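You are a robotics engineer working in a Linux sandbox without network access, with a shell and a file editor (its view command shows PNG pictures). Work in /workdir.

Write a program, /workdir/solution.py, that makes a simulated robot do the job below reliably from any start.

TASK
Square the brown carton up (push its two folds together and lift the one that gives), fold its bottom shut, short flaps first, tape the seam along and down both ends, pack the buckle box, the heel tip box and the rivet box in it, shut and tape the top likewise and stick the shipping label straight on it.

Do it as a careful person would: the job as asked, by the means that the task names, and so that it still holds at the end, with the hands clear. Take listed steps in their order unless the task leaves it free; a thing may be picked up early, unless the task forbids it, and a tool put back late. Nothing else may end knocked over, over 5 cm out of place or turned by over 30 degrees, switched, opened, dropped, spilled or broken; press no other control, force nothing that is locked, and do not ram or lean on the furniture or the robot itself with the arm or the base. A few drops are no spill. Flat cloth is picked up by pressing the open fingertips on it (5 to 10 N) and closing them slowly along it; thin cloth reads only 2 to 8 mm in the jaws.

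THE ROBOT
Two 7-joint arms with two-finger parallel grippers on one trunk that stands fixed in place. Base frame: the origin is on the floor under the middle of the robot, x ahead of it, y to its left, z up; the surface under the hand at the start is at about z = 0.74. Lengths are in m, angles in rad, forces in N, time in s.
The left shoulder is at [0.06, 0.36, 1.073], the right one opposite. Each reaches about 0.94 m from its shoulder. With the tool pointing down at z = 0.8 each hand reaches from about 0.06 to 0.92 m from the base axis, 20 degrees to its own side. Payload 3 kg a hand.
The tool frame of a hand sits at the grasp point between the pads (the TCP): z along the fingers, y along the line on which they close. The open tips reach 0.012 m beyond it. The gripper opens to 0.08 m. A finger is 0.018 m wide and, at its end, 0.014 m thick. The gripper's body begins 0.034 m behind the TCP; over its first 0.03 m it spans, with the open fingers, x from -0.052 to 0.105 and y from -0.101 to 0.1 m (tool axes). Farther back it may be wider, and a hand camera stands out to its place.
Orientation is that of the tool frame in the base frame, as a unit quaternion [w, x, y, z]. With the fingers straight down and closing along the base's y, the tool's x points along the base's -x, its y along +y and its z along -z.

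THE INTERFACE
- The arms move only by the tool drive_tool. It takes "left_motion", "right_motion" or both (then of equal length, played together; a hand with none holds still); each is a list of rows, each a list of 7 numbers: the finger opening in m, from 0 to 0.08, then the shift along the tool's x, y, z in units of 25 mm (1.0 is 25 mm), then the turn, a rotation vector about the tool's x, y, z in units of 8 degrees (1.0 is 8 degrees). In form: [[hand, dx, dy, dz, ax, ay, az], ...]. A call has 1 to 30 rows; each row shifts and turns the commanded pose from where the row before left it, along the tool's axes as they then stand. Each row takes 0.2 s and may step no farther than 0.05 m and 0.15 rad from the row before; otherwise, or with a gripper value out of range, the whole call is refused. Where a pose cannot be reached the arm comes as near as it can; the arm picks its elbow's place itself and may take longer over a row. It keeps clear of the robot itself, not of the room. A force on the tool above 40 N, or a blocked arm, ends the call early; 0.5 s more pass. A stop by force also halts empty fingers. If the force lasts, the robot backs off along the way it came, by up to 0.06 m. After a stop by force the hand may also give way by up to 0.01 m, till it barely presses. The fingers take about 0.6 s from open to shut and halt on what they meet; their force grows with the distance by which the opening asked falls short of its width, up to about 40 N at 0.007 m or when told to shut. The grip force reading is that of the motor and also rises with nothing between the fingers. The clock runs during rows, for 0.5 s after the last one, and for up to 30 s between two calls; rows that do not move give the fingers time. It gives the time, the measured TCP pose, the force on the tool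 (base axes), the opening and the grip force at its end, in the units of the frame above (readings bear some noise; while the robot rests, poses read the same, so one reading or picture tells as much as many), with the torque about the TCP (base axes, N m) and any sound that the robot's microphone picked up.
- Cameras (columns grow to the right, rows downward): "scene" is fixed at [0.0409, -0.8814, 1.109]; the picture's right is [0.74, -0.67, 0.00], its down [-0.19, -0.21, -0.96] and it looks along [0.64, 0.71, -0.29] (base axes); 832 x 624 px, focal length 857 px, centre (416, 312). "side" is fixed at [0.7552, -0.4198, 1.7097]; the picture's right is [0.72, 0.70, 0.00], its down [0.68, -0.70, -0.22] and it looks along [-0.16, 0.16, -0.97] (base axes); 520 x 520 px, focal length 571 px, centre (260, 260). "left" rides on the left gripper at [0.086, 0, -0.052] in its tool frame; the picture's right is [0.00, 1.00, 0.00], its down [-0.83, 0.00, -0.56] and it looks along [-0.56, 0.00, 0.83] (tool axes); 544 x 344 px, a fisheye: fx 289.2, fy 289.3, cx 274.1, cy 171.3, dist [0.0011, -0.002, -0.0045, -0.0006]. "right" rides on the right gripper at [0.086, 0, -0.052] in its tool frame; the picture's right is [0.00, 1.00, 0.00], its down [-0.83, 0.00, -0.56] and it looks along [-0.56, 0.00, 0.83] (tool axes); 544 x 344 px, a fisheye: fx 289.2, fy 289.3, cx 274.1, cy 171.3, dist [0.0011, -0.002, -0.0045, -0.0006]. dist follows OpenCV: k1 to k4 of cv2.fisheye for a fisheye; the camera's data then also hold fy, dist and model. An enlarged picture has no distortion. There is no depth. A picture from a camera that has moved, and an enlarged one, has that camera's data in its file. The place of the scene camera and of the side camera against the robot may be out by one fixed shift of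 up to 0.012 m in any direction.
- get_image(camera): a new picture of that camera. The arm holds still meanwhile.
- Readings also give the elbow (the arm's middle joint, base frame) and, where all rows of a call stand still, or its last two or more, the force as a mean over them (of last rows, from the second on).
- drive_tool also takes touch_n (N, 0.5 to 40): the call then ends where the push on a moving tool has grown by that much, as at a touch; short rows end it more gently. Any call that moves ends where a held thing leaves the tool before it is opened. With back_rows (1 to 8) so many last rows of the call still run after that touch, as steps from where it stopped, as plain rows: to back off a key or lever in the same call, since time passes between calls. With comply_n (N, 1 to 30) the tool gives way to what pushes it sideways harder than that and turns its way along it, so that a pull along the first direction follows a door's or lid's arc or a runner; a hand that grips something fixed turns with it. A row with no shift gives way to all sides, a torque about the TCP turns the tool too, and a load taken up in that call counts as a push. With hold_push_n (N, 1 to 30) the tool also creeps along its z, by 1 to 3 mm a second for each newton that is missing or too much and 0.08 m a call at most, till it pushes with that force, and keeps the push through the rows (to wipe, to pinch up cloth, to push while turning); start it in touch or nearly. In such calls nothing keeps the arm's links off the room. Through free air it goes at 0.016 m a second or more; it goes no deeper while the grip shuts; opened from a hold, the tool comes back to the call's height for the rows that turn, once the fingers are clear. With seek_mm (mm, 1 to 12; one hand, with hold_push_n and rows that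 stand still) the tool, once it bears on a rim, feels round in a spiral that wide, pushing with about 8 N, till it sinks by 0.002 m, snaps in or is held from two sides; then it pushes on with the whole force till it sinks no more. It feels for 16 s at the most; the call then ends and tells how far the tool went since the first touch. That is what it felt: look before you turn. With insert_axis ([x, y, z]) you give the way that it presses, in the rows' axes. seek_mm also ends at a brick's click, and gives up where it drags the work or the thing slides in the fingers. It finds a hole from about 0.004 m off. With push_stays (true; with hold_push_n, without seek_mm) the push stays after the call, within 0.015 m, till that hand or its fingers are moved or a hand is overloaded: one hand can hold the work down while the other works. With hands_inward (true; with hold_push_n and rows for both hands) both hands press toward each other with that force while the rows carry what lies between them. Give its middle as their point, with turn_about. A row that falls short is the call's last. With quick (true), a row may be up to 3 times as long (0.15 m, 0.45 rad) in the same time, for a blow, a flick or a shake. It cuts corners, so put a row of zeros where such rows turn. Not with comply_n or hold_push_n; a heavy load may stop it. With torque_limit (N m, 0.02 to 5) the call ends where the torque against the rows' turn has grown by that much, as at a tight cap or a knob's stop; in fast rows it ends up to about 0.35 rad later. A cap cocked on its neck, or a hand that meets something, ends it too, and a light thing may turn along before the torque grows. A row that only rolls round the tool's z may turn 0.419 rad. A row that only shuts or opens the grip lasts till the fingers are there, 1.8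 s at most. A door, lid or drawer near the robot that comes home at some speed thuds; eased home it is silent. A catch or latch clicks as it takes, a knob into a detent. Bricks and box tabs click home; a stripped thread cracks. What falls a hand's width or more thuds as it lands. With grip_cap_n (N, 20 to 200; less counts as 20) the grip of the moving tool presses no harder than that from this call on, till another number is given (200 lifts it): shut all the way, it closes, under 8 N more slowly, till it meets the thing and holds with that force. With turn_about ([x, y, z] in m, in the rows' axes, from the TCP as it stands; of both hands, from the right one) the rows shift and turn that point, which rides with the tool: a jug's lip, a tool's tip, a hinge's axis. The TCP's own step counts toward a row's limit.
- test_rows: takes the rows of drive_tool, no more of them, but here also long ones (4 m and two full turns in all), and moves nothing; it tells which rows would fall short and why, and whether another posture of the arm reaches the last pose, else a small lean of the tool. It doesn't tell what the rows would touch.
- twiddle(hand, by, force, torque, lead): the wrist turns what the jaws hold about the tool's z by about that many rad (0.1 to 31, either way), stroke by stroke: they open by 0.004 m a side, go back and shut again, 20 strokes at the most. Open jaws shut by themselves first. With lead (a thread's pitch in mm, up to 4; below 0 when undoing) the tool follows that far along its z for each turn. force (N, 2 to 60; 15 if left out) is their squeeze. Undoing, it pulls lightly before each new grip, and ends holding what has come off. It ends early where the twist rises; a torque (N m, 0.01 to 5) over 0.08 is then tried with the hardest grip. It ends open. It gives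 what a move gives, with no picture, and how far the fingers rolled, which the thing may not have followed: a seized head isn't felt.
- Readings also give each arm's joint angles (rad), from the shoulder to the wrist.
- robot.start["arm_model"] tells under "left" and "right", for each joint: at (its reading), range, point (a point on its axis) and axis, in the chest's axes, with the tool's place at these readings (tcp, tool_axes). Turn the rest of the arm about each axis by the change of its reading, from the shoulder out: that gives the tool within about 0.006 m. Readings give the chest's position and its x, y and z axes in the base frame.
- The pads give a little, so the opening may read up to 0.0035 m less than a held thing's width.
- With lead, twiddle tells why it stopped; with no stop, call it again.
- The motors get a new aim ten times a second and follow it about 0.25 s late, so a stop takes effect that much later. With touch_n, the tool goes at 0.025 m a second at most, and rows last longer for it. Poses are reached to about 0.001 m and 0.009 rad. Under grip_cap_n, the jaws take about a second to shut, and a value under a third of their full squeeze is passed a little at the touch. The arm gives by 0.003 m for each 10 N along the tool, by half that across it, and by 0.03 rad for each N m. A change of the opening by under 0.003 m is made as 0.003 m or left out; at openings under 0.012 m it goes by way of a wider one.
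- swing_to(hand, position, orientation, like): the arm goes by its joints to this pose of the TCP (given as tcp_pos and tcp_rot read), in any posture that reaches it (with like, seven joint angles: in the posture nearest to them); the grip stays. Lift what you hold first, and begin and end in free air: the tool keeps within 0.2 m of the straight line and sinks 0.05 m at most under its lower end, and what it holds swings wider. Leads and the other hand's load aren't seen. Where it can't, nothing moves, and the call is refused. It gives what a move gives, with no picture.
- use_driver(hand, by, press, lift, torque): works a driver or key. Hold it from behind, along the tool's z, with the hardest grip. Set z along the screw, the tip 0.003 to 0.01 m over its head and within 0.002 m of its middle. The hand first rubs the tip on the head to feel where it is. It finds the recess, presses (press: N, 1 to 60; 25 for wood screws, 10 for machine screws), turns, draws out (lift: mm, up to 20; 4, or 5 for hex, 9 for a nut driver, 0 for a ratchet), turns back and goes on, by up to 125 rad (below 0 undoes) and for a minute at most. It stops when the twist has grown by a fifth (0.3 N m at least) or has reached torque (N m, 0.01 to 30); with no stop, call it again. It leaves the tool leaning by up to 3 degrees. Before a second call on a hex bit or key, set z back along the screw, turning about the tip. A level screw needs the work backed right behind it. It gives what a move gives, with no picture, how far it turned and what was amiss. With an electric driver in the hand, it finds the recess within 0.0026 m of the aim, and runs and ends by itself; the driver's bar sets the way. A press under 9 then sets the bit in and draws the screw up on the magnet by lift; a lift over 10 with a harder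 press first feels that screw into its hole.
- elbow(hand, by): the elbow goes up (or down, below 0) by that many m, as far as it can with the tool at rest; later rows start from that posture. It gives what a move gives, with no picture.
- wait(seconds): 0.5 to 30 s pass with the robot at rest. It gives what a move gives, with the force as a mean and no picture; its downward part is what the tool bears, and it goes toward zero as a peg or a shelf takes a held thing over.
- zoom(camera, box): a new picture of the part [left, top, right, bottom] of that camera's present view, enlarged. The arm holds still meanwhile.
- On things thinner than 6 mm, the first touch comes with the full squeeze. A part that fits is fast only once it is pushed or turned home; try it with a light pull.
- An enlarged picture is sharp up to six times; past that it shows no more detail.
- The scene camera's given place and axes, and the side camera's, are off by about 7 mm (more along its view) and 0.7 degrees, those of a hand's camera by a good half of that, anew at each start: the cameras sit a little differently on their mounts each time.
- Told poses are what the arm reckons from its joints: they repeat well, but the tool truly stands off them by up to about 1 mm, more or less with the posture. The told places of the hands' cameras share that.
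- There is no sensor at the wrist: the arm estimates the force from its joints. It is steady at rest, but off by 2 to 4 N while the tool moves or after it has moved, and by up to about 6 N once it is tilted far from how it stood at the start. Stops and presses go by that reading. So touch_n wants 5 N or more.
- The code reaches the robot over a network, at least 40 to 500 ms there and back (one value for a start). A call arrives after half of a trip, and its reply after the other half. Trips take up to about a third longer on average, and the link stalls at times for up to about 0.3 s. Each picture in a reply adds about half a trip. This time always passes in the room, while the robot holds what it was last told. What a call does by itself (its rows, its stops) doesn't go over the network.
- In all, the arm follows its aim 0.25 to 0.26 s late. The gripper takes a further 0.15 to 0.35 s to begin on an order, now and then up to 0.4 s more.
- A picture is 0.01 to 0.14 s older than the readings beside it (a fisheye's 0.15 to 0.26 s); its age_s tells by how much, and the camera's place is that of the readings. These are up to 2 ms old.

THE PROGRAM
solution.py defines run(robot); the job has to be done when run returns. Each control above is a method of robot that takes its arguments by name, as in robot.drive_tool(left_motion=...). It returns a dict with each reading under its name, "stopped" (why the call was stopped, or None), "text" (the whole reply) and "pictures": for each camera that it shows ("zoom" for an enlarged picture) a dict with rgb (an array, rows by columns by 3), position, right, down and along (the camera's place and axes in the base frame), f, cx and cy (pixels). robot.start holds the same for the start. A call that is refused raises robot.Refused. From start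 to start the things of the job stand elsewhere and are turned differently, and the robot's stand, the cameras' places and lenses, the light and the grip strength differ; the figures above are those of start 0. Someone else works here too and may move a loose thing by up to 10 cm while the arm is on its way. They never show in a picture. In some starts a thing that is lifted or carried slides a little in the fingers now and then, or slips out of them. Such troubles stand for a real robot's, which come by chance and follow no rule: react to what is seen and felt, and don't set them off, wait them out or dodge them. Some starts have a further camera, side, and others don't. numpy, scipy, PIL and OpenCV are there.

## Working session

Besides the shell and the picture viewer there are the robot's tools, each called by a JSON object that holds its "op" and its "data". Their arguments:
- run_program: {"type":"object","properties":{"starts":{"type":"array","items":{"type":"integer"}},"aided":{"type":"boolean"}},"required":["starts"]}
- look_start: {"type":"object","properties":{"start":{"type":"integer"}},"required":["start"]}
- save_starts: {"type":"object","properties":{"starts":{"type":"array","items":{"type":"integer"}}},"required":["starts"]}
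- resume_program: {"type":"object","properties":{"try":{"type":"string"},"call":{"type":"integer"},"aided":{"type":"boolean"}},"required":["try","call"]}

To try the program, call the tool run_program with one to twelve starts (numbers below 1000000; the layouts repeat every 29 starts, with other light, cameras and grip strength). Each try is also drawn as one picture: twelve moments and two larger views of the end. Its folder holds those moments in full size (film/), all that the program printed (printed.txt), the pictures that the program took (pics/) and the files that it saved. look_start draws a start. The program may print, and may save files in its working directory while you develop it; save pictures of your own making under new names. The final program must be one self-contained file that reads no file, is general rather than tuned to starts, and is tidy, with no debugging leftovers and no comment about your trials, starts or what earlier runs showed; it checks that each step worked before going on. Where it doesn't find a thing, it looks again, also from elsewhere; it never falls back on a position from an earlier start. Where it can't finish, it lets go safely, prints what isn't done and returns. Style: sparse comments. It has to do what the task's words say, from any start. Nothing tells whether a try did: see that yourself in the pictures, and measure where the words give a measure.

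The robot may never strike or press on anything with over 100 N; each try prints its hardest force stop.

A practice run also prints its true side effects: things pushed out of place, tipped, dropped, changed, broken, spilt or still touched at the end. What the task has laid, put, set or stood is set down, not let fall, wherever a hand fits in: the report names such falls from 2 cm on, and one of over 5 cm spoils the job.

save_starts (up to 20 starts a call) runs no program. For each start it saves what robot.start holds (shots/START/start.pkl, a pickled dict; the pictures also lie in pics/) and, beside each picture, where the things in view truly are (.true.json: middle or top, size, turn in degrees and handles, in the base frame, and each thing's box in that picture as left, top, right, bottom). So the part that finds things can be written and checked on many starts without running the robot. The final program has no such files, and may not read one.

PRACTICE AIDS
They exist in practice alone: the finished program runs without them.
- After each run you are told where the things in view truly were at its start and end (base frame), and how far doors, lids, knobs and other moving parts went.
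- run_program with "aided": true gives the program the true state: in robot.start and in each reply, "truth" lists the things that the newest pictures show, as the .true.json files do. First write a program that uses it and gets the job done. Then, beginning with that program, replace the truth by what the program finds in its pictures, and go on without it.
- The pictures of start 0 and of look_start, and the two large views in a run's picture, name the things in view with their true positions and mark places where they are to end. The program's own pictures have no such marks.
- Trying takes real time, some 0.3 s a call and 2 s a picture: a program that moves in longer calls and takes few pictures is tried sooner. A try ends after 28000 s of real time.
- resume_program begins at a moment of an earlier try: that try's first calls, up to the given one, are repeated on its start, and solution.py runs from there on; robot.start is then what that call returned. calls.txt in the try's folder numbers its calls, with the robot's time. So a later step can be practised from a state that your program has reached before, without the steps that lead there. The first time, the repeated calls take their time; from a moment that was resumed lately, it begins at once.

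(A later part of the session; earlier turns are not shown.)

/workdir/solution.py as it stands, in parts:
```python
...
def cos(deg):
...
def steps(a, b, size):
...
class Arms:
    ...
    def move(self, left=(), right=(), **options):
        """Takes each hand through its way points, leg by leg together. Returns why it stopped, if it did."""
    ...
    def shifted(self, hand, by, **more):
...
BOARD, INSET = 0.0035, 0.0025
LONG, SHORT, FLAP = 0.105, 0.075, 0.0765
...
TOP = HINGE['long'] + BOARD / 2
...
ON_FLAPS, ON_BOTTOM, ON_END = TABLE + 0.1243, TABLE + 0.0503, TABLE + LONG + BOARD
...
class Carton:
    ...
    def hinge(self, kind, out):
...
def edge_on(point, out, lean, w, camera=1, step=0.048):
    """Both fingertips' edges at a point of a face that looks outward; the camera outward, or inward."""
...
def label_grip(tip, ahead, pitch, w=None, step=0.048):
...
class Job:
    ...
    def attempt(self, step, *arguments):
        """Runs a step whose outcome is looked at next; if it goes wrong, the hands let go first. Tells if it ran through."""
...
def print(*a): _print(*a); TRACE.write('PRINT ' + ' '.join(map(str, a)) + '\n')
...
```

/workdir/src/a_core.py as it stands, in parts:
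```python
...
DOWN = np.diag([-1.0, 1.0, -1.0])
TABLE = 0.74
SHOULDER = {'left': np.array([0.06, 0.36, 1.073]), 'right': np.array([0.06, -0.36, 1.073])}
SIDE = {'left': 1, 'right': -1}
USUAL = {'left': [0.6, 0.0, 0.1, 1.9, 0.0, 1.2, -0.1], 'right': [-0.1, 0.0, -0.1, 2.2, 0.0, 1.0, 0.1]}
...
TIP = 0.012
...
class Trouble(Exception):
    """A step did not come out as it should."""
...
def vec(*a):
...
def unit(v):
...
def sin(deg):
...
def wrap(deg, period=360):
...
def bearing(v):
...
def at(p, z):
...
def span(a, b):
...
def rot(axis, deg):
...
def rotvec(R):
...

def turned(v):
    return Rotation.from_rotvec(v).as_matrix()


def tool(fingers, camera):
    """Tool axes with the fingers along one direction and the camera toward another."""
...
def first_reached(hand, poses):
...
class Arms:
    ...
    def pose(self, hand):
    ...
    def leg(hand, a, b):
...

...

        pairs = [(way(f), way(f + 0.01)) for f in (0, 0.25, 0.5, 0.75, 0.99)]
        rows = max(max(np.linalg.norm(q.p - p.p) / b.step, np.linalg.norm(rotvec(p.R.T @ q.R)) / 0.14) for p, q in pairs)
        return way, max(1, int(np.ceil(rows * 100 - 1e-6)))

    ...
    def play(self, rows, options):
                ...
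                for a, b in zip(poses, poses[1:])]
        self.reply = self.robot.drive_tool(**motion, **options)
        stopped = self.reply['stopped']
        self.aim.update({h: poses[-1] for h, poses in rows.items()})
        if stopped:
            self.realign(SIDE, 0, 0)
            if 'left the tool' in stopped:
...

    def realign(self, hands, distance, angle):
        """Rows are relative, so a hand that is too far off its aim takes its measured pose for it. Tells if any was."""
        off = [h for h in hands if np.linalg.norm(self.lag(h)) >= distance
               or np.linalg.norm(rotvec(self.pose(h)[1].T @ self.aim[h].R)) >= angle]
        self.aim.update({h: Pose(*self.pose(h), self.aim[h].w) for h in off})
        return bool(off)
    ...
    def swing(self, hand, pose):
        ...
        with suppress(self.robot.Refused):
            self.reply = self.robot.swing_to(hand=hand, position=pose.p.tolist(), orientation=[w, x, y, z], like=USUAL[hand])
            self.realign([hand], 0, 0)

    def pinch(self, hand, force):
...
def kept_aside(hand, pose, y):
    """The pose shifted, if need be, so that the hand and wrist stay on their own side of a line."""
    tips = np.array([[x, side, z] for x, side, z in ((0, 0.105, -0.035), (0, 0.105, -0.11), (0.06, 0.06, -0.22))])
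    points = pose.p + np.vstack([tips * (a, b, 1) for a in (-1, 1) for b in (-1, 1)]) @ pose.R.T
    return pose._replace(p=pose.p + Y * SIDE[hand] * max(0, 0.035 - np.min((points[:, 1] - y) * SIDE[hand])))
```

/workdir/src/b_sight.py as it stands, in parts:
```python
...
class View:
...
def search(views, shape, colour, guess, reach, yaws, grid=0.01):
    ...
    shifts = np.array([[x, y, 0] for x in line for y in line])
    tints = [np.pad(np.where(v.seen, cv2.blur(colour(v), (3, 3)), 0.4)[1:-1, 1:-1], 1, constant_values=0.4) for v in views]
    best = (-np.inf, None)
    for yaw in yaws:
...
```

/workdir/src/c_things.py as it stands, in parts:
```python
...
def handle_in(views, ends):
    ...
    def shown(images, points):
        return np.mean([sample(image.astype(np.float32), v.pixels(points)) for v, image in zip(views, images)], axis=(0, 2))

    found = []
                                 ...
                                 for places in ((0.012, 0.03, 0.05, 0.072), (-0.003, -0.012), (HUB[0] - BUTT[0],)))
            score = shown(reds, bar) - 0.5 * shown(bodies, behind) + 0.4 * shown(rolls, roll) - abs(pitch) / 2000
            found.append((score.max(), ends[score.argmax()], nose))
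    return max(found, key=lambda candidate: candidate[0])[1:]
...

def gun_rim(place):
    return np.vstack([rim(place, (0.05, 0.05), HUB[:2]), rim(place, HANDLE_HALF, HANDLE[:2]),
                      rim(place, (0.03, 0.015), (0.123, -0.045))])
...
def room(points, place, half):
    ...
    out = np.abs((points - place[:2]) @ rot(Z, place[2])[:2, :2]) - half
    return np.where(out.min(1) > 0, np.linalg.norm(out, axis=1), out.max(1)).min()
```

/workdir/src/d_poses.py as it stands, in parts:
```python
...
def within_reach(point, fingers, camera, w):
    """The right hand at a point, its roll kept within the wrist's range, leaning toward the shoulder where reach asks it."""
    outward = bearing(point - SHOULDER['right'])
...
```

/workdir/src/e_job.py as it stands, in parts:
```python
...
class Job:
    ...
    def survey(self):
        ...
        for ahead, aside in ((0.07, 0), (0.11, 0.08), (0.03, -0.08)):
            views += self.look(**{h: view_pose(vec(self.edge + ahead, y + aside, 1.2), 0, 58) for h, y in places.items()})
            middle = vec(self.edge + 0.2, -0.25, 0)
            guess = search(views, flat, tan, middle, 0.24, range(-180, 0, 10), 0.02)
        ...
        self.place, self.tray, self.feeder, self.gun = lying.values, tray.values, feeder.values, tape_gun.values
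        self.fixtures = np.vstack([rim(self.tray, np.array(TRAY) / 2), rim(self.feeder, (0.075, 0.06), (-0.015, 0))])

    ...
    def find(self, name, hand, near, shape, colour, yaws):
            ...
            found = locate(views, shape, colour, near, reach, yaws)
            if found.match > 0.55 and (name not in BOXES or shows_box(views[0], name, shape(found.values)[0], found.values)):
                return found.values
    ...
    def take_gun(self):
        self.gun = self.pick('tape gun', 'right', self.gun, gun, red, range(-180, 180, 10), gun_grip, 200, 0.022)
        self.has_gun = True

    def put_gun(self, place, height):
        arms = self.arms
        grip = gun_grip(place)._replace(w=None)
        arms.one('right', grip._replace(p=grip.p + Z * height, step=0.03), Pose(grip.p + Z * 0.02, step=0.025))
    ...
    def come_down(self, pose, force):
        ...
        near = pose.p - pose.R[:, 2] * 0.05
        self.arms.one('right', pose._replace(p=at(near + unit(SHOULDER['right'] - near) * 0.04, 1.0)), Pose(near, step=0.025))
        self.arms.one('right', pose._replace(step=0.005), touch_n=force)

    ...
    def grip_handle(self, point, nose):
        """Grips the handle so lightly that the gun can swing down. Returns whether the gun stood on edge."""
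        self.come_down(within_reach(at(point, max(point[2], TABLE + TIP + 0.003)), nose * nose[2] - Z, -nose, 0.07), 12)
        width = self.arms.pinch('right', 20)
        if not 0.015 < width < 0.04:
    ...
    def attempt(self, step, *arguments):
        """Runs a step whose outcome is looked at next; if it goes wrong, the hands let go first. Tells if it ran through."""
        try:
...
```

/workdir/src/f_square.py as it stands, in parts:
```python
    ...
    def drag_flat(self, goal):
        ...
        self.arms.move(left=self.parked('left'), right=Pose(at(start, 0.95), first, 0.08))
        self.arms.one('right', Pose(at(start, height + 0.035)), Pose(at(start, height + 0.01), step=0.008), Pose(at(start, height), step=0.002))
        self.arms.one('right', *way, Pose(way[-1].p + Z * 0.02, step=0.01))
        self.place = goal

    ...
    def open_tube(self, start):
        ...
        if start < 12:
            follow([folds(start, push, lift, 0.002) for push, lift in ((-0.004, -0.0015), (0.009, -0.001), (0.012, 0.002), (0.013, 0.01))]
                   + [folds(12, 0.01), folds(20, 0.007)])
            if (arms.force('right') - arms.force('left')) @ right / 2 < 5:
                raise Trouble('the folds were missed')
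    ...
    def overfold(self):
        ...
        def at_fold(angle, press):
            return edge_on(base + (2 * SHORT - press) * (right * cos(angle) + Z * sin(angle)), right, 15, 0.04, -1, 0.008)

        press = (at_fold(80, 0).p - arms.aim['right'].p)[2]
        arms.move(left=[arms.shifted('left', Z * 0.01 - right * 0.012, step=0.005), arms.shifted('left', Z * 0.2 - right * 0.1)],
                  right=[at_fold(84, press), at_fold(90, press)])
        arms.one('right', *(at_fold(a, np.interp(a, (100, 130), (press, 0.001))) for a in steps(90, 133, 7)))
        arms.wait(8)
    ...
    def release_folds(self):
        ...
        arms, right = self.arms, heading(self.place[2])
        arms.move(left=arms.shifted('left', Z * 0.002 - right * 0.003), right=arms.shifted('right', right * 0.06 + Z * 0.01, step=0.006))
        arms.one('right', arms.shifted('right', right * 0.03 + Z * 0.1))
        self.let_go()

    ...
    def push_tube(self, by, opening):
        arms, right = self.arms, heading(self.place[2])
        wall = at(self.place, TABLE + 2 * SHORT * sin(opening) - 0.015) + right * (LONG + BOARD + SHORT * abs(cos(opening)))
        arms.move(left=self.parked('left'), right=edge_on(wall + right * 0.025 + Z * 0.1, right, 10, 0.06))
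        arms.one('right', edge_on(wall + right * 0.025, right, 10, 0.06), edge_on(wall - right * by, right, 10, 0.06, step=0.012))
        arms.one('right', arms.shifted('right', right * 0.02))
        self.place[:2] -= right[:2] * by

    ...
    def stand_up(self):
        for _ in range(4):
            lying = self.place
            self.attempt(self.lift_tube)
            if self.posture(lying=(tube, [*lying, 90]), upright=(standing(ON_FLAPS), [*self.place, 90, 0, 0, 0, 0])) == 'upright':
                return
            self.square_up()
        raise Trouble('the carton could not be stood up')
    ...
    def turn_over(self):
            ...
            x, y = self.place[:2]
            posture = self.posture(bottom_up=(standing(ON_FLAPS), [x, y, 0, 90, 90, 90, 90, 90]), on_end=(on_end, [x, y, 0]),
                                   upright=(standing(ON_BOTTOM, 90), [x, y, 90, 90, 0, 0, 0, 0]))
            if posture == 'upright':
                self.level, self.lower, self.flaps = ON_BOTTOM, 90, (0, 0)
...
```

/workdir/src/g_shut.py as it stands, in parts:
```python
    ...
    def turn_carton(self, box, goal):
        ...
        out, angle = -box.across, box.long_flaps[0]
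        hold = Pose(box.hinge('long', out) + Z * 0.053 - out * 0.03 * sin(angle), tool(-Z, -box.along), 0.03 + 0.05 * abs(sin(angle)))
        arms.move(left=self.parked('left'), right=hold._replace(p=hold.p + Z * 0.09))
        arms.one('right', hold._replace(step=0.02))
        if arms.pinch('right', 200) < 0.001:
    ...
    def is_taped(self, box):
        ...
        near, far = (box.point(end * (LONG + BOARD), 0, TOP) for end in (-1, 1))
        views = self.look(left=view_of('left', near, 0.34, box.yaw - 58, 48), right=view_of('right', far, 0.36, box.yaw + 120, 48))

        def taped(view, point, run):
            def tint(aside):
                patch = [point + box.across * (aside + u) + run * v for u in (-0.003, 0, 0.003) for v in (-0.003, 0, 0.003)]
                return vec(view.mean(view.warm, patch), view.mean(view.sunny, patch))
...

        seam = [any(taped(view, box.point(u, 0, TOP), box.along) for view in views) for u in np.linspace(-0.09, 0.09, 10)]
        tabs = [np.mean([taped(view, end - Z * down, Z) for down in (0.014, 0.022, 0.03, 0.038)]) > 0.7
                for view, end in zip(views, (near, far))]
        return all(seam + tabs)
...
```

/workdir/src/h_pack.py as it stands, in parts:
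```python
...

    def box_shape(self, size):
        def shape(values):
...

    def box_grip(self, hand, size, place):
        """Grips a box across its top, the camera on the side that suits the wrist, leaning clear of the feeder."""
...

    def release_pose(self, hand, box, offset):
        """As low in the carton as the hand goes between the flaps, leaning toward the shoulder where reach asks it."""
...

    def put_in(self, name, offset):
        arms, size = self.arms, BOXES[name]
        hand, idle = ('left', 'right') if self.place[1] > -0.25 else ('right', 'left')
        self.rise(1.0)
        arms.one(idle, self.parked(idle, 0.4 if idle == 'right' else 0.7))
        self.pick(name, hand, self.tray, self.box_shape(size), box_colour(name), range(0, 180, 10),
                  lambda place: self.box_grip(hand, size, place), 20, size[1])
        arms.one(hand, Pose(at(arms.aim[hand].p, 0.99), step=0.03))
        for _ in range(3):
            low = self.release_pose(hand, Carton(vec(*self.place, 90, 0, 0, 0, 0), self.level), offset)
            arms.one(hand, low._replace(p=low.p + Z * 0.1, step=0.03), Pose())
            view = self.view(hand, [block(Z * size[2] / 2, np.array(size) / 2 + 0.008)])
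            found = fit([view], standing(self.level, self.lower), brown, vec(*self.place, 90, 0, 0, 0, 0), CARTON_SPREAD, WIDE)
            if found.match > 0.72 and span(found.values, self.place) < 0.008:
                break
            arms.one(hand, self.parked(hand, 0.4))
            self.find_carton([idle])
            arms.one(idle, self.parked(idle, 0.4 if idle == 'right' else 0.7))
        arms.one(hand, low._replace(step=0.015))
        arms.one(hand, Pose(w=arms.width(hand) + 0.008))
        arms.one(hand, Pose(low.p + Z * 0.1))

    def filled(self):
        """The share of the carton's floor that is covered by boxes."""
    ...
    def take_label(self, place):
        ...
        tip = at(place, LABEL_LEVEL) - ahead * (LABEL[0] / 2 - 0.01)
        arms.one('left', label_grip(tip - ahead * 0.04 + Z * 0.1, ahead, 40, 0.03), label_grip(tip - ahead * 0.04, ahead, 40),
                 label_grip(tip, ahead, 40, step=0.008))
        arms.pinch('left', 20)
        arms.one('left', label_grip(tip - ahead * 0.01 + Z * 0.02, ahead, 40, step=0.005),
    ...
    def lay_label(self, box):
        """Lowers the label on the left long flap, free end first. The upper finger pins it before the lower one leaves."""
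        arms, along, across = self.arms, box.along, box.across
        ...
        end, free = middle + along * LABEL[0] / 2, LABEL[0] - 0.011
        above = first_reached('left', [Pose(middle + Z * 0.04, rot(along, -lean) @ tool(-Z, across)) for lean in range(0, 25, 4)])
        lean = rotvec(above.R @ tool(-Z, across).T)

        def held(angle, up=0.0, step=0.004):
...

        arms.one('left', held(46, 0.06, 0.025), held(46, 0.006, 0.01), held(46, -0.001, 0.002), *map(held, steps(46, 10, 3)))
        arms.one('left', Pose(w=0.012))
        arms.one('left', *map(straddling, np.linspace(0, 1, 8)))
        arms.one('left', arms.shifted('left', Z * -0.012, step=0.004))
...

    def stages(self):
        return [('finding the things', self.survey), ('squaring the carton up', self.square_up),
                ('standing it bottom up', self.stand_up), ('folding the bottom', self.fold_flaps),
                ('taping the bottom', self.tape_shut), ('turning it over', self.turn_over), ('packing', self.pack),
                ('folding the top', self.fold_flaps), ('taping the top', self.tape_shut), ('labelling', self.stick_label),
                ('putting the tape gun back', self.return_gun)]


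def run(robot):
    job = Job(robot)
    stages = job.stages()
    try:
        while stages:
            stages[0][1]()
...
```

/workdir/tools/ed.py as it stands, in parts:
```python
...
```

```bash
cd /workdir; cp -r src v/src_bak_0930; awk 'length>120{print FILENAME":"FNR": "length}' src/*.py; cat dev/e73.py | head -60
```

```text
src/a_core.py:166: 121
src/a_core.py:253: 125
src/b_sight.py:170: 123
src/c_things.py:133: 124
src/c_things.py:155: 131
src/d_poses.py:74: 125
src/e_job.py:55: 122
src/e_job.py:110: 125
src/e_job.py:120: 126
src/e_job.py:126: 121
src/e_job.py:169: 126
src/e_job.py:241: 125
src/f_square.py:45: 144
src/f_square.py:104: 138
src/f_square.py:122: 122
src/f_square.py:125: 129
src/f_square.py:135: 137
src/f_square.py:167: 124
src/f_square.py:169: 130
src/f_square.py:207: 130
src/f_square.py:259: 125
src/g_shut.py:27: 134
src/g_shut.py:129: 131
src/g_shut.py:133: 124
src/g_shut.py:137: 122
src/h_pack.py:38: 127
src/h_pack.py:84: 126
src/h_pack.py:91: 123
src/h_pack.py:95: 130
src/h_pack.py:106: 125
src/h_pack.py:143: 122

DROP = [None]
_play = Arms.play
def play(self, rows, options):
    if DROP[0] is not None and JOB.has_gun and 'right' in rows:
        n = len(rows['right']) - 1
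        if DROP[0] <= n:
            k = DROP[0]; DROP[0] = None
            _play(self, {'right': rows['right'][:k + 1]}, {})
            try: self.one('right', Pose(w=0.08), Pose(), Pose())
            except Trouble: pass
            self.one('right', Pose(w=0.0), Pose())
            print('DROPPED at', self.aim['right'].p)
            raise Slipped('test drop')
        DROP[0] -= n
    return _play(self, rows, options)
Arms.play = play
_hi = handle_in
def handle_in(views, reds):
    e, n = _hi(views, reds); g = JOB.robot.truth.get('red tape gun')
    TRACE.write(f'   handle {_f(e)} yaw {bearing(n):.0f} pitch {np.degrees(np.arcsin(n[2])):.0f} n {len(reds)} truth {g and (g["centre"], g["yaw"], g["tilt"])}\n')
    return e, n
def tape_shut(self):
    for k in DROPS:
        box = self.fold_flaps()
        DROP[0] = k
        if not self.attempt(self.tape_once, box): self.return_gun()
        print('RECOVERED', k)
Job.tape_shut = tape_shut
```

```bash
cd /workdir; python3 - <<'E'
exec(open('tools/ed.py').read())
# ---- core
sub('a_core.py','''        rows = max(max(np.linalg.norm(q.p - p.p) / b.step, np.linalg.norm(rotvec(p.R.T @ q.R)) / 0.14) for p, q in pairs)
''','''        rows = max(max(np.linalg.norm(q.p - p.p) / b.step, angle_between(p.R, q.R) / 0.14) for p, q in pairs)
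''')
sub('a_core.py','''def turned(v):
''','''def angle_between(a, b):
    return np.linalg.norm(rotvec(a.T @ b))


def turned(v):
''')
sub('a_core.py','''        off = [h for h in hands if np.linalg.norm(self.lag(h)) >= distance
               or np.linalg.norm(rotvec(self.pose(h)[1].T @ self.aim[h].R)) >= angle]
''','''        off = [h for h in hands
               if np.linalg.norm(self.lag(h)) >= distance or angle_between(self.pose(h)[1], self.aim[h].R) >= angle]
''')
sub('a_core.py','''"""Rows are relative, so a hand that is too far off its aim takes its measured pose for it. Tells if any was."""''',
 '''"""Rows are relative, so a hand that is too far off its aim takes its measured pose for it. Tells if any did."""''')
sub('a_core.py','''            self.reply = self.robot.swing_to(hand=hand, position=pose.p.tolist(), orientation=[w, x, y, z], like=USUAL[hand])
''','''            self.reply = self.robot.swing_to(hand=hand, position=pose.p.tolist(), orientation=[w, x, y, z],
                                             like=USUAL[hand])
''')
sub('a_core.py','''        self.reply = self.robot.drive_tool(**motion, **options)
''','''        try:
            self.reply = self.robot.drive_tool(**motion, **options)
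        except self.robot.Refused as refusal:
            raise Trouble(f'a move was refused ({refusal})') from None
''')
sub('a_core.py','''    tips = np.array([[x, side, z] for x, side, z in ((0, 0.105, -0.035), (0, 0.105, -0.11), (0.06, 0.06, -0.22))])
    points = pose.p + np.vstack([tips * (a, b, 1) for a in (-1, 1) for b in (-1, 1)]) @ pose.R.T
''','''    corners = np.array([[0, 0.105, -0.035], [0, 0.105, -0.11], [0.06, 0.06, -0.22]])
    points = pose.p + np.vstack([corners * (a, b, 1) for a in (-1, 1) for b in (-1, 1)]) @ pose.R.T
''')
# ---- sight
sub('b_sight.py','''    tints = [np.pad(np.where(v.seen, cv2.blur(colour(v), (3, 3)), 0.4)[1:-1, 1:-1], 1, constant_values=0.4) for v in views]
''','''    tints = [np.where(view.seen, cv2.blur(colour(view), (3, 3)), 0.4) for view in views]
    tints = [np.pad(tint[1:-1, 1:-1], 1, constant_values=0.4) for tint in tints]
''')
# ---- things
sub('c_things.py','''            score = shown(reds, bar) - 0.5 * shown(bodies, behind) + 0.4 * shown(rolls, roll) - abs(pitch) / 2000
''','''            score = shown(reds, bar) - 0.5 * shown(bodies, behind) + 0.4 * shown(rolls, roll) - abs(pitch) / 2000
''')
sub('c_things.py','''        return np.mean([sample(image.astype(np.float32), v.pixels(points)) for v, image in zip(views, images)], axis=(0, 2))
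''','''        values = [sample(image.astype(np.float32), view.pixels(points)) for view, image in zip(views, images)]
        return np.mean(values, axis=(0, 2))
''')
method('c_things.py','shows_box','')
method('c_things.py','box_colour','')
sub('c_things.py','''def gun_rim(place):
''','''def feeder_rim(place):
    return rim(place, (0.075, 0.06), (-0.015, 0))


def gun_rim(place):
''')
sub('c_things.py','''    return np.where(out.min(1) > 0, np.linalg.norm(out, axis=1), out.max(1)).min()
''','''    return np.where(out.min(1) > 0, np.linalg.norm(out, axis=1), out.max(1)).min()


class TapeGun:
    """How the tape gun is told and gripped."""
    name, force, width, yaws = 'tape gun', 200, 0.022, range(-180, 180, 10)
    shape, colour = staticmethod(gun), staticmethod(red)

    @staticmethod
    def certainty(view, found):
        return found.match - 0.55

    @staticmethod
    def grip(place):
        return Pose(at(place, GUN_LEVEL) + rot(Z, place[2]) @ GRIP, rot(Z, place[2]) @ DOWN, 0.06)


class Box:
    """How a box is told and gripped, as it lies flat or, after a slip, on its side."""
    force, yaws = 20, range(0, 180, 10)

    def __init__(self, name, on_side, hand, tray, feeder):
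        self.name, self.on_side, self.hand, self.tray, self.feeder = name, on_side, hand, tray, feeder
        self.size = np.array(BOXES[name])[[0, 2, 1] if on_side else [0, 1, 2]]
        self.width = self.size[1]

    def base(self, place):
        return TABLE + TRAY[2] * (room(np.array([place[:2]]), self.tray, np.array(TRAY[:2]) / 2) < 0)

    def shape(self, place):
        return slab(self.size, self.base(place))(place)

    def colour(self, view):
        return np.maximum(paint(self.name, view), 0.7 * white(view))

    def certainty(self, view, found):
        """Above zero for a top that has the box's paint round a label, or all over and with a very close fit."""
        top = self.base(found.values) + self.size[2]
        frame, middle = (view.mean(paint(self.name, view), np.insert(rim(found.values, self.size / 2 - inset), 2, top, 1))
                         for inset in (0.0025, 0.014))
        if frame - middle > 0.35 and not self.on_side:
            return found.match - 0.55
        return found.match - 0.8 if frame > 0.35 and middle > 0.35 else -1

    def grip(self, place):
        """Across its top, the camera on the side that suits the wrist, leaning clear of the feeder."""
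        middle = bearing(at(place, 0) - SHOULDER[self.hand]) - 20 * SIDE[self.hand]
        R = rot(Z, middle + wrap(place[2] - middle, 180)) @ DOWN
        p = at(place, self.base(place) + self.size[2] - 0.003)
        if room(feeder_rim(self.feeder), place, (0.021, 0.102)) < 0.012:
            toward = R[:, 1] * np.sign(R[:, 1] @ (at(self.feeder, 0) - p))
            R, p = rot(np.cross(toward, Z), 7) @ R, at(p, max(p[2], LABEL_LEVEL - 0.035))
        return Pose(p, R, min(self.width + 0.03, 0.08))
''')
sub('c_things.py','''        frame, middle = (view.mean(paint(self.name, view), np.insert(rim(found.values, self.size / 2 - inset), 2, top, 1))
                         for inset in (0.0025, 0.014))
''','''        rims = (np.insert(rim(found.values, self.size / 2 - inset), 2, top, 1) for inset in (0.0025, 0.014))
        frame, middle = (view.mean(paint(self.name, view), points) for points in rims)
''')
# ---- poses
method('d_poses.py','gun_grip','')
sub('d_poses.py','''    """The right hand at a point, its roll kept within the wrist's range, leaning toward the shoulder where reach asks it."""''',
'''    """The right hand at a point, rolled within the wrist's range and leaning as far as its reach asks."""''')
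# ---- job
sub('e_job.py','''            views += self.look(**{h: view_pose(vec(self.edge + ahead, y + aside, 1.2), 0, 58) for h, y in places.items()})
''','''            lenses = {hand: vec(self.edge + ahead, y + aside, 1.2) for hand, y in places.items()}
            views += self.look(**{hand: view_pose(lens, 0, 58) for hand, lens in lenses.items()})
''')
sub('e_job.py','''rim(self.feeder, (0.075, 0.06), (-0.015, 0))])''','''feeder_rim(self.feeder)])''')
method('e_job.py','find','''    def find(self, hand, near, postures):
        """Seeks a loose thing with one hand's camera, from several sides if need be. Returns its posture and place."""
        self.rise(0.98, hand)
        for azimuth, distance, reach in ((0, 0.33, 0.16), (-40, 0.38, 0.22), (40, 0.38, 0.22), (0, 0.48, 0.36)):
            azimuth += bearing(at(near, 0) - SHOULDER[hand]) / 2
            views = self.look(**{hand: view_of(hand, at(near, TABLE + 0.03), distance, azimuth, 62)})
            fits = {thing: locate(views, thing.shape, thing.colour, near, reach, thing.yaws) for thing in postures}
            thing = max(fits, key=lambda thing: thing.certainty(views[0], fits[thing]))
            if thing.certainty(views[0], fits[thing]) > 0:
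                return thing, fits[thing].values
        raise Trouble(f'the {thing.name} was not found')
''')
method('e_job.py','pick','''    def pick(self, hand, near, postures):
        """Looks at a thing from just above till it is seen to lie there, then grips it and lifts it a little."""
        arms = self.arms
        thing, place = self.find(hand, near, postures)
        for _ in range(6):
            grip = thing.grip(place)
            views = self.look(**{hand: grip._replace(p=grip.p + Z * 0.13)})
            found = fit(views, thing.shape, thing.colour, place, (0.02, 0.02, 10), WIDE)
            if found.match > 0.55:
                place, grip = found.values, thing.grip(found.values)
                arms.one(hand, grip._replace(p=grip.p + Z * 0.03))
                blocked = arms.one(hand, grip._replace(step=0.005), touch_n=9)
                if not blocked and abs(arms.pinch(hand, thing.force) - thing.width) < 0.005:
                    self.lifted_from.setdefault(thing.name, place)
                    with suppress(Slipped):
                        arms.one(hand, Pose(grip.p + Z * 0.03, step=0.008))
                        return thing, place
                arms.one(hand, Pose(w=0.08))
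            thing, place = self.find(hand, place, postures)
        raise Trouble(f'the {thing.name} could not be gripped')
''')
sub('e_job.py',"""        self.gun = self.pick('tape gun', 'right', self.gun, gun, red, range(-180, 180, 10), gun_grip, 200, 0.022)
""","""        _, self.gun = self.pick('right', self.gun, [TapeGun])
""")
sub('e_job.py','grip = gun_grip(place)','grip = TapeGun.grip(place)')
sub('e_job.py','''        self.arms.one('right', pose._replace(p=at(near + unit(SHOULDER['right'] - near) * 0.04, 1.0)), Pose(near, step=0.025))
''','''        above = at(near + unit(SHOULDER['right'] - near) * 0.04, 1.0)
        self.arms.one('right', pose._replace(p=above), Pose(near, step=0.025))
''')
sub('e_job.py','''        self.come_down(within_reach(at(point, max(point[2], TABLE + TIP + 0.003)), nose * nose[2] - Z, -nose, 0.07), 12)
''','''        point = at(point, max(point[2], TABLE + TIP + 0.003))
        self.come_down(within_reach(point, nose * nose[2] - Z, -nose, 0.07), 12)
''')
sub('e_job.py','''"""Runs a step whose outcome is looked at next; if it goes wrong, the hands let go first. Tells if it ran through."""''',
'''"""Runs a step whose outcome is looked at next, letting go if it goes wrong. Tells if it ran through."""''')
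# ---- pack
method('h_pack.py','box_shape','')
method('h_pack.py','box_grip','')
method('h_pack.py','release_pose','''    def release_pose(self, hand, offset):
        """As low in the carton as the hand goes between the flaps, leaning toward the shoulder where reach asks it."""
        box = Carton(vec(*self.place, 90, 0, 0, 0, 0), self.level)
        above = first_reached(hand, [Pose(box.point(offset, 0, HINGE['long'] + FLAP + 0.061 + 0.075 * sin(lean)),
                                          rot(box.across, lean * SIDE[hand]) @ tool(-Z, box.across))
                                     for lean in range(0, 31, 3)])
        return above._replace(p=above.p - Z * 0.09)
''')
method('h_pack.py','put_in','''    def put_in(self, name, offset):
        arms = self.arms
        hand, idle = ('left', 'right') if self.place[1] > -0.25 else ('right', 'left')
        aside = self.parked(idle, 0.4 if idle == 'right' else 0.7)
        self.rise(1.0)
        arms.one(idle, aside)
        box, _ = self.pick(hand, self.tray, [Box(name, side, hand, self.tray, self.feeder) for side in (False, True)])
        arms.one(hand, Pose(at(arms.aim[hand].p, 0.99), step=0.03))
        for _ in range(3):
            low = self.release_pose(hand, offset)
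            arms.one(hand, low._replace(p=low.p + Z * 0.1, step=0.03), Pose())
            view = self.view(hand, [block(Z * box.size[2] / 2, box.size / 2 + 0.008)])
            expected = vec(*self.place, 90, 0, 0, 0, 0)
            found = fit([view], standing(self.level, self.lower), brown, expected, CARTON_SPREAD, WIDE)
            if found.match > 0.72 and span(found.values, self.place) < 0.008:
                break
            arms.one(hand, self.parked(hand, 0.4))
            self.find_carton([idle])
            arms.one(idle, aside)
        arms.one(hand, low._replace(step=0.015))
        arms.one(hand, Pose(w=arms.width(hand) + 0.008))
        arms.one(hand, Pose(low.p + Z * 0.1))
''')
E
awk 'length>120{print FILENAME":"FNR": "length}' src/*.py; grep -n 'gun_grip\|box_colour\|shows_box\|box_shape\|box_grip' src/*.py tools/*.py dev/log.py
```

```text
src/f_square.py:45: 144
src/f_square.py:104: 138
src/f_square.py:122: 122
src/f_square.py:125: 129
src/f_square.py:135: 137
src/f_square.py:167: 124
src/f_square.py:169: 130
src/f_square.py:207: 130
src/f_square.py:259: 125
src/g_shut.py:27: 134
src/g_shut.py:129: 131
src/g_shut.py:133: 124
src/g_shut.py:137: 122
src/h_pack.py:70: 126
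src/h_pack.py:77: 123
src/h_pack.py:81: 130
src/h_pack.py:92: 125
src/h_pack.py:129: 122
```

```bash
cd /workdir; python3 - <<'E'
exec(open('tools/ed.py').read())
sub('h_pack.py','''        for _ in range(3):
            low = self.release_pose(hand, offset)
            arms.one(hand, low._replace(p=low.p + Z * 0.1, step=0.03), Pose())
            view = self.view(hand, [block(Z * box.size[2] / 2, box.size / 2 + 0.008)])
            expected = vec(*self.place, 90, 0, 0, 0, 0)
            found = fit([view], standing(self.level, self.lower), brown, expected, CARTON_SPREAD, WIDE)
            if found.match > 0.72 and span(found.values, self.place) < 0.008:
                break
''','''        for looks in range(3):
            low = self.release_pose(hand, offset)
            arms.one(hand, low._replace(p=low.p + Z * 0.1, step=0.03), Pose())
            if looks == 2 or self.is_over_carton(hand, box):
                break
''')
sub('h_pack.py','''    def put_in(self, name, offset):
''','''    def is_over_carton(self, hand, box):
        view = self.view(hand, [block(Z * box.size[2] / 2, box.size / 2 + 0.008)])
        expected = vec(*self.place, 90, 0, 0, 0, 0)
        found = fit([view], standing(self.level, self.lower), brown, expected, CARTON_SPREAD, WIDE)
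        return found.match > 0.72 and span(found.values, self.place) < 0.008

    def put_in(self, name, offset):
''')
sub('h_pack.py','''        arms.one('left', label_grip(tip - ahead * 0.04 + Z * 0.1, ahead, 40, 0.03), label_grip(tip - ahead * 0.04, ahead, 40),
                 label_grip(tip, ahead, 40, step=0.008))
''','''        arms.one('left', label_grip(tip - ahead * 0.04 + Z * 0.1, ahead, 40, 0.03),
                 label_grip(tip - ahead * 0.04, ahead, 40), label_grip(tip, ahead, 40, step=0.008))
''')
sub('h_pack.py','''"""Lowers the label on the left long flap, free end first. The upper finger pins it before the lower one leaves."""''',
'''"""Lowers the label on a long flap, free end first. The upper finger pins it before the lower one leaves."""''')
sub('h_pack.py','''        above = first_reached('left', [Pose(middle + Z * 0.04, rot(along, -lean) @ tool(-Z, across)) for lean in range(0, 25, 4)])
''','''        above = first_reached('left', [Pose(middle + Z * 0.04, rot(along, -lean) @ tool(-Z, across))
                                       for lean in range(0, 25, 4)])
''')
sub('h_pack.py','''        arms.one('left', held(46, 0.06, 0.025), held(46, 0.006, 0.01), held(46, -0.001, 0.002), *map(held, steps(46, 10, 3)))
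''','''        arms.one('left', held(46, 0.06, 0.025), held(46, 0.006, 0.01), held(46, -0.001, 0.002),
                 *map(held, steps(46, 10, 3)))
''')
method('h_pack.py','stages','''    def stages(self):
        return [('finding the things', self.survey),
                ('squaring the carton up', self.square_up),
                ('standing it bottom up', self.stand_up),
                ('folding the bottom', self.fold_flaps),
                ('taping the bottom', self.tape_shut),
                ('turning it over', self.turn_over),
                ('packing', self.pack),
                ('folding the top', self.fold_flaps),
                ('taping the top', self.tape_shut),
                ('labelling', self.stick_label),
                ('putting the tape gun back', self.return_gun)]
''')
# ---- squaring
sub('f_square.py','''        self.arms.one('right', Pose(at(start, height + 0.035)), Pose(at(start, height + 0.01), step=0.008), Pose(at(start, height), step=0.002))
''','''        self.arms.one('right', Pose(at(start, height + 0.035)), Pose(at(start, height + 0.01), step=0.008),
                      Pose(at(start, height), step=0.002))
''')
sub('f_square.py','''            follow([folds(start, push, lift, 0.002) for push, lift in ((-0.004, -0.0015), (0.009, -0.001), (0.012, 0.002), (0.013, 0.01))]
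                   + [folds(12, 0.01), folds(20, 0.007)])
''','''            pushes = ((-0.004, -0.0015), (0.009, -0.001), (0.012, 0.002), (0.013, 0.01))
            follow([*(folds(start, push, lift, 0.002) for push, lift in pushes), folds(12, 0.01), folds(20, 0.007)])
''')
sub('f_square.py','''            return edge_on(base + (2 * SHORT - press) * (right * cos(angle) + Z * sin(angle)), right, 15, 0.04, -1, 0.008)
''','''            fold = base + (2 * SHORT - press) * (right * cos(angle) + Z * sin(angle))
            return edge_on(fold, right, 15, 0.04, -1, 0.008)
''')
sub('f_square.py','''        arms.move(left=[arms.shifted('left', Z * 0.01 - right * 0.012, step=0.005), arms.shifted('left', Z * 0.2 - right * 0.1)],
''','''        arms.move(left=[arms.shifted('left', Z * 0.01 - right * 0.012, step=0.005),
                        arms.shifted('left', Z * 0.2 - right * 0.1)],
''')
sub('f_square.py','''        arms.move(left=arms.shifted('left', Z * 0.002 - right * 0.003), right=arms.shifted('right', right * 0.06 + Z * 0.01, step=0.006))
''','''        arms.move(left=arms.shifted('left', Z * 0.002 - right * 0.003),
                  right=arms.shifted('right', right * 0.06 + Z * 0.01, step=0.006))
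''')
sub('f_square.py','''        wall = at(self.place, TABLE + 2 * SHORT * sin(opening) - 0.015) + right * (LONG + BOARD + SHORT * abs(cos(opening)))
        arms.move(left=self.parked('left'), right=edge_on(wall + right * 0.025 + Z * 0.1, right, 10, 0.06))
        arms.one('right', edge_on(wall + right * 0.025, right, 10, 0.06), edge_on(wall - right * by, right, 10, 0.06, step=0.012))
''','''        wall = at(self.place, TABLE + 2 * SHORT * sin(opening) - 0.015)
        beside = edge_on(wall + right * (LONG + BOARD + SHORT * abs(cos(opening)) + 0.025), right, 10, 0.06)
        arms.move(left=self.parked('left'), right=beside._replace(p=beside.p + Z * 0.1))
        arms.one('right', beside, Pose(beside.p - right * (by + 0.025), step=0.012))
''')
sub('f_square.py','''            lying = self.place
            self.attempt(self.lift_tube)
            if self.posture(lying=(tube, [*lying, 90]), upright=(standing(ON_FLAPS), [*self.place, 90, 0, 0, 0, 0])) == 'upright':
                return
''','''            lying = tube, [*self.place, 90]
            self.attempt(self.lift_tube)
            if self.posture(lying=lying, upright=(standing(ON_FLAPS), [*self.place, 90, 0, 0, 0, 0])) == 'upright':
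                return
''')
sub('f_square.py','''            posture = self.posture(bottom_up=(standing(ON_FLAPS), [x, y, 0, 90, 90, 90, 90, 90]), on_end=(on_end, [x, y, 0]),
''','''            posture = self.posture(bottom_up=(standing(ON_FLAPS), [x, y, 0, 90, 90, 90, 90, 90]),
                                   on_end=(on_end, [x, y, 0]),
''')
# ---- shutting
sub('g_shut.py','''        hold = Pose(box.hinge('long', out) + Z * 0.053 - out * 0.03 * sin(angle), tool(-Z, -box.along), 0.03 + 0.05 * abs(sin(angle)))
''','''        hold = Pose(box.hinge('long', out) + Z * 0.053 - out * 0.03 * sin(angle), tool(-Z, -box.along),
                    0.03 + 0.05 * abs(sin(angle)))
''')
sub('g_shut.py','''        views = self.look(left=view_of('left', near, 0.34, box.yaw - 58, 48), right=view_of('right', far, 0.36, box.yaw + 120, 48))
''','''        views = self.look(left=view_of('left', near, 0.34, box.yaw - 58, 48),
                          right=view_of('right', far, 0.36, box.yaw + 120, 48))
        line = (-0.003, 0, 0.003)
''')
sub('g_shut.py','''for u in (-0.003, 0, 0.003) for v in (-0.003, 0, 0.003)]''','''for u in line for v in line]''')
sub('g_shut.py','''        seam = [any(taped(view, box.point(u, 0, TOP), box.along) for view in views) for u in np.linspace(-0.09, 0.09, 10)]
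''','''        seam = [any(taped(view, box.point(u, 0, TOP), box.along) for view in views)
                for u in np.linspace(-0.09, 0.09, 10)]
''')
import re,glob
fs=sorted(glob.glob('src/*.py'))
for f,g in zip(fs,fs[1:]+[None]):
    s=open(f).read().rstrip('\n')+'\n'
    if g: s+='\n' if open(g).read().startswith('    ') else '\n\n'
    open(f,'w').write(s)
E
awk 'length>120{print FILENAME":"FNR": "length}' src/*.py; ./build.sh final; wc solution.py; python3 -m pyflakes solution.py 2>&1 | head; python3 -m pycodestyle --max-line-length=120 solution.py 2>&1 | head -20
```

```text
 1822 10464 86240 solution.py
python3.13: No module named pyflakes
python3.13: No module named pycodestyle
```

```bash
cd /workdir; cat > tools/names.py <<'E'
import symtable,builtins,ast,re
s=open('/workdir/solution.py').read(); t=symtable.symtable(s,'s','exec')
top={x.get_name() for x in t.get_symbols() if x.is_assigned() or x.is_imported() or x.is_namespace()}
def walk(t):
    for x in t.get_symbols():
        if x.is_global() and x.is_referenced() and x.get_name() not in top and not hasattr(builtins,x.get_name()): print('undefined',x.get_name(),t.get_name())
        if t.get_type()=='function' and x.is_local() and x.is_assigned() and not x.is_referenced() and x.get_name()!='_' and not any(x.get_name() in c.get_identifiers() for c in t.get_children()): print('unused local',x.get_name(),t.get_name())
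    for c in t.get_children(): walk(c)
walk(t)
tree=ast.parse(s)
defs={n.name for n in ast.walk(tree) if isinstance(n,(ast.FunctionDef,ast.ClassDef))}|top
for d in sorted(defs):
    if len(re.findall(r'\b'+d+r'\b',s))<2: print('unused',d)
attrs={n.attr for n in ast.walk(tree) if isinstance(n,ast.Attribute) and isinstance(n.value,ast.Name) and n.value.id in('self','arms')}
stored={n.attr for n in ast.walk(tree) if isinstance(n,ast.Attribute) and isinstance(n.ctx,ast.Store)}
print('unknown attrs',attrs-stored-defs)
E
python3 tools/names.py
```

```text
unused local way move
unused local first move
unused local corners kept_aside
unused local solids misses
unused local ahead survey
unused local aside survey
unused local reach find
unused local ahead find_handle
unused local points slits
unused local v slits
unused local target calibrate_eyes
unused local box release_pose
unused on_plane
unknown attrs set()
```

```bash
cd /workdir; python3 - <<'E'
exec(open('tools/ed.py').read())
method('b_sight.py','on_plane','')
E
./build.sh final; sed -n '/def rays/,/def mean/p' solution.py
```

```text
    def rays(self, uv):
        d = np.concatenate([(uv - self.middle) / self.f, np.ones_like(uv[..., :1])], -1)
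        return d / np.linalg.norm(d, axis=-1, keepdims=True)

    def shows(self, uv):
        within = np.all((uv > 1) & (uv < np.array(FRAME) - 1), axis=-1)
        return within & (sample(self.seen.astype(np.float32), uv) > 0.99)

    def mean(self, image, points):
```

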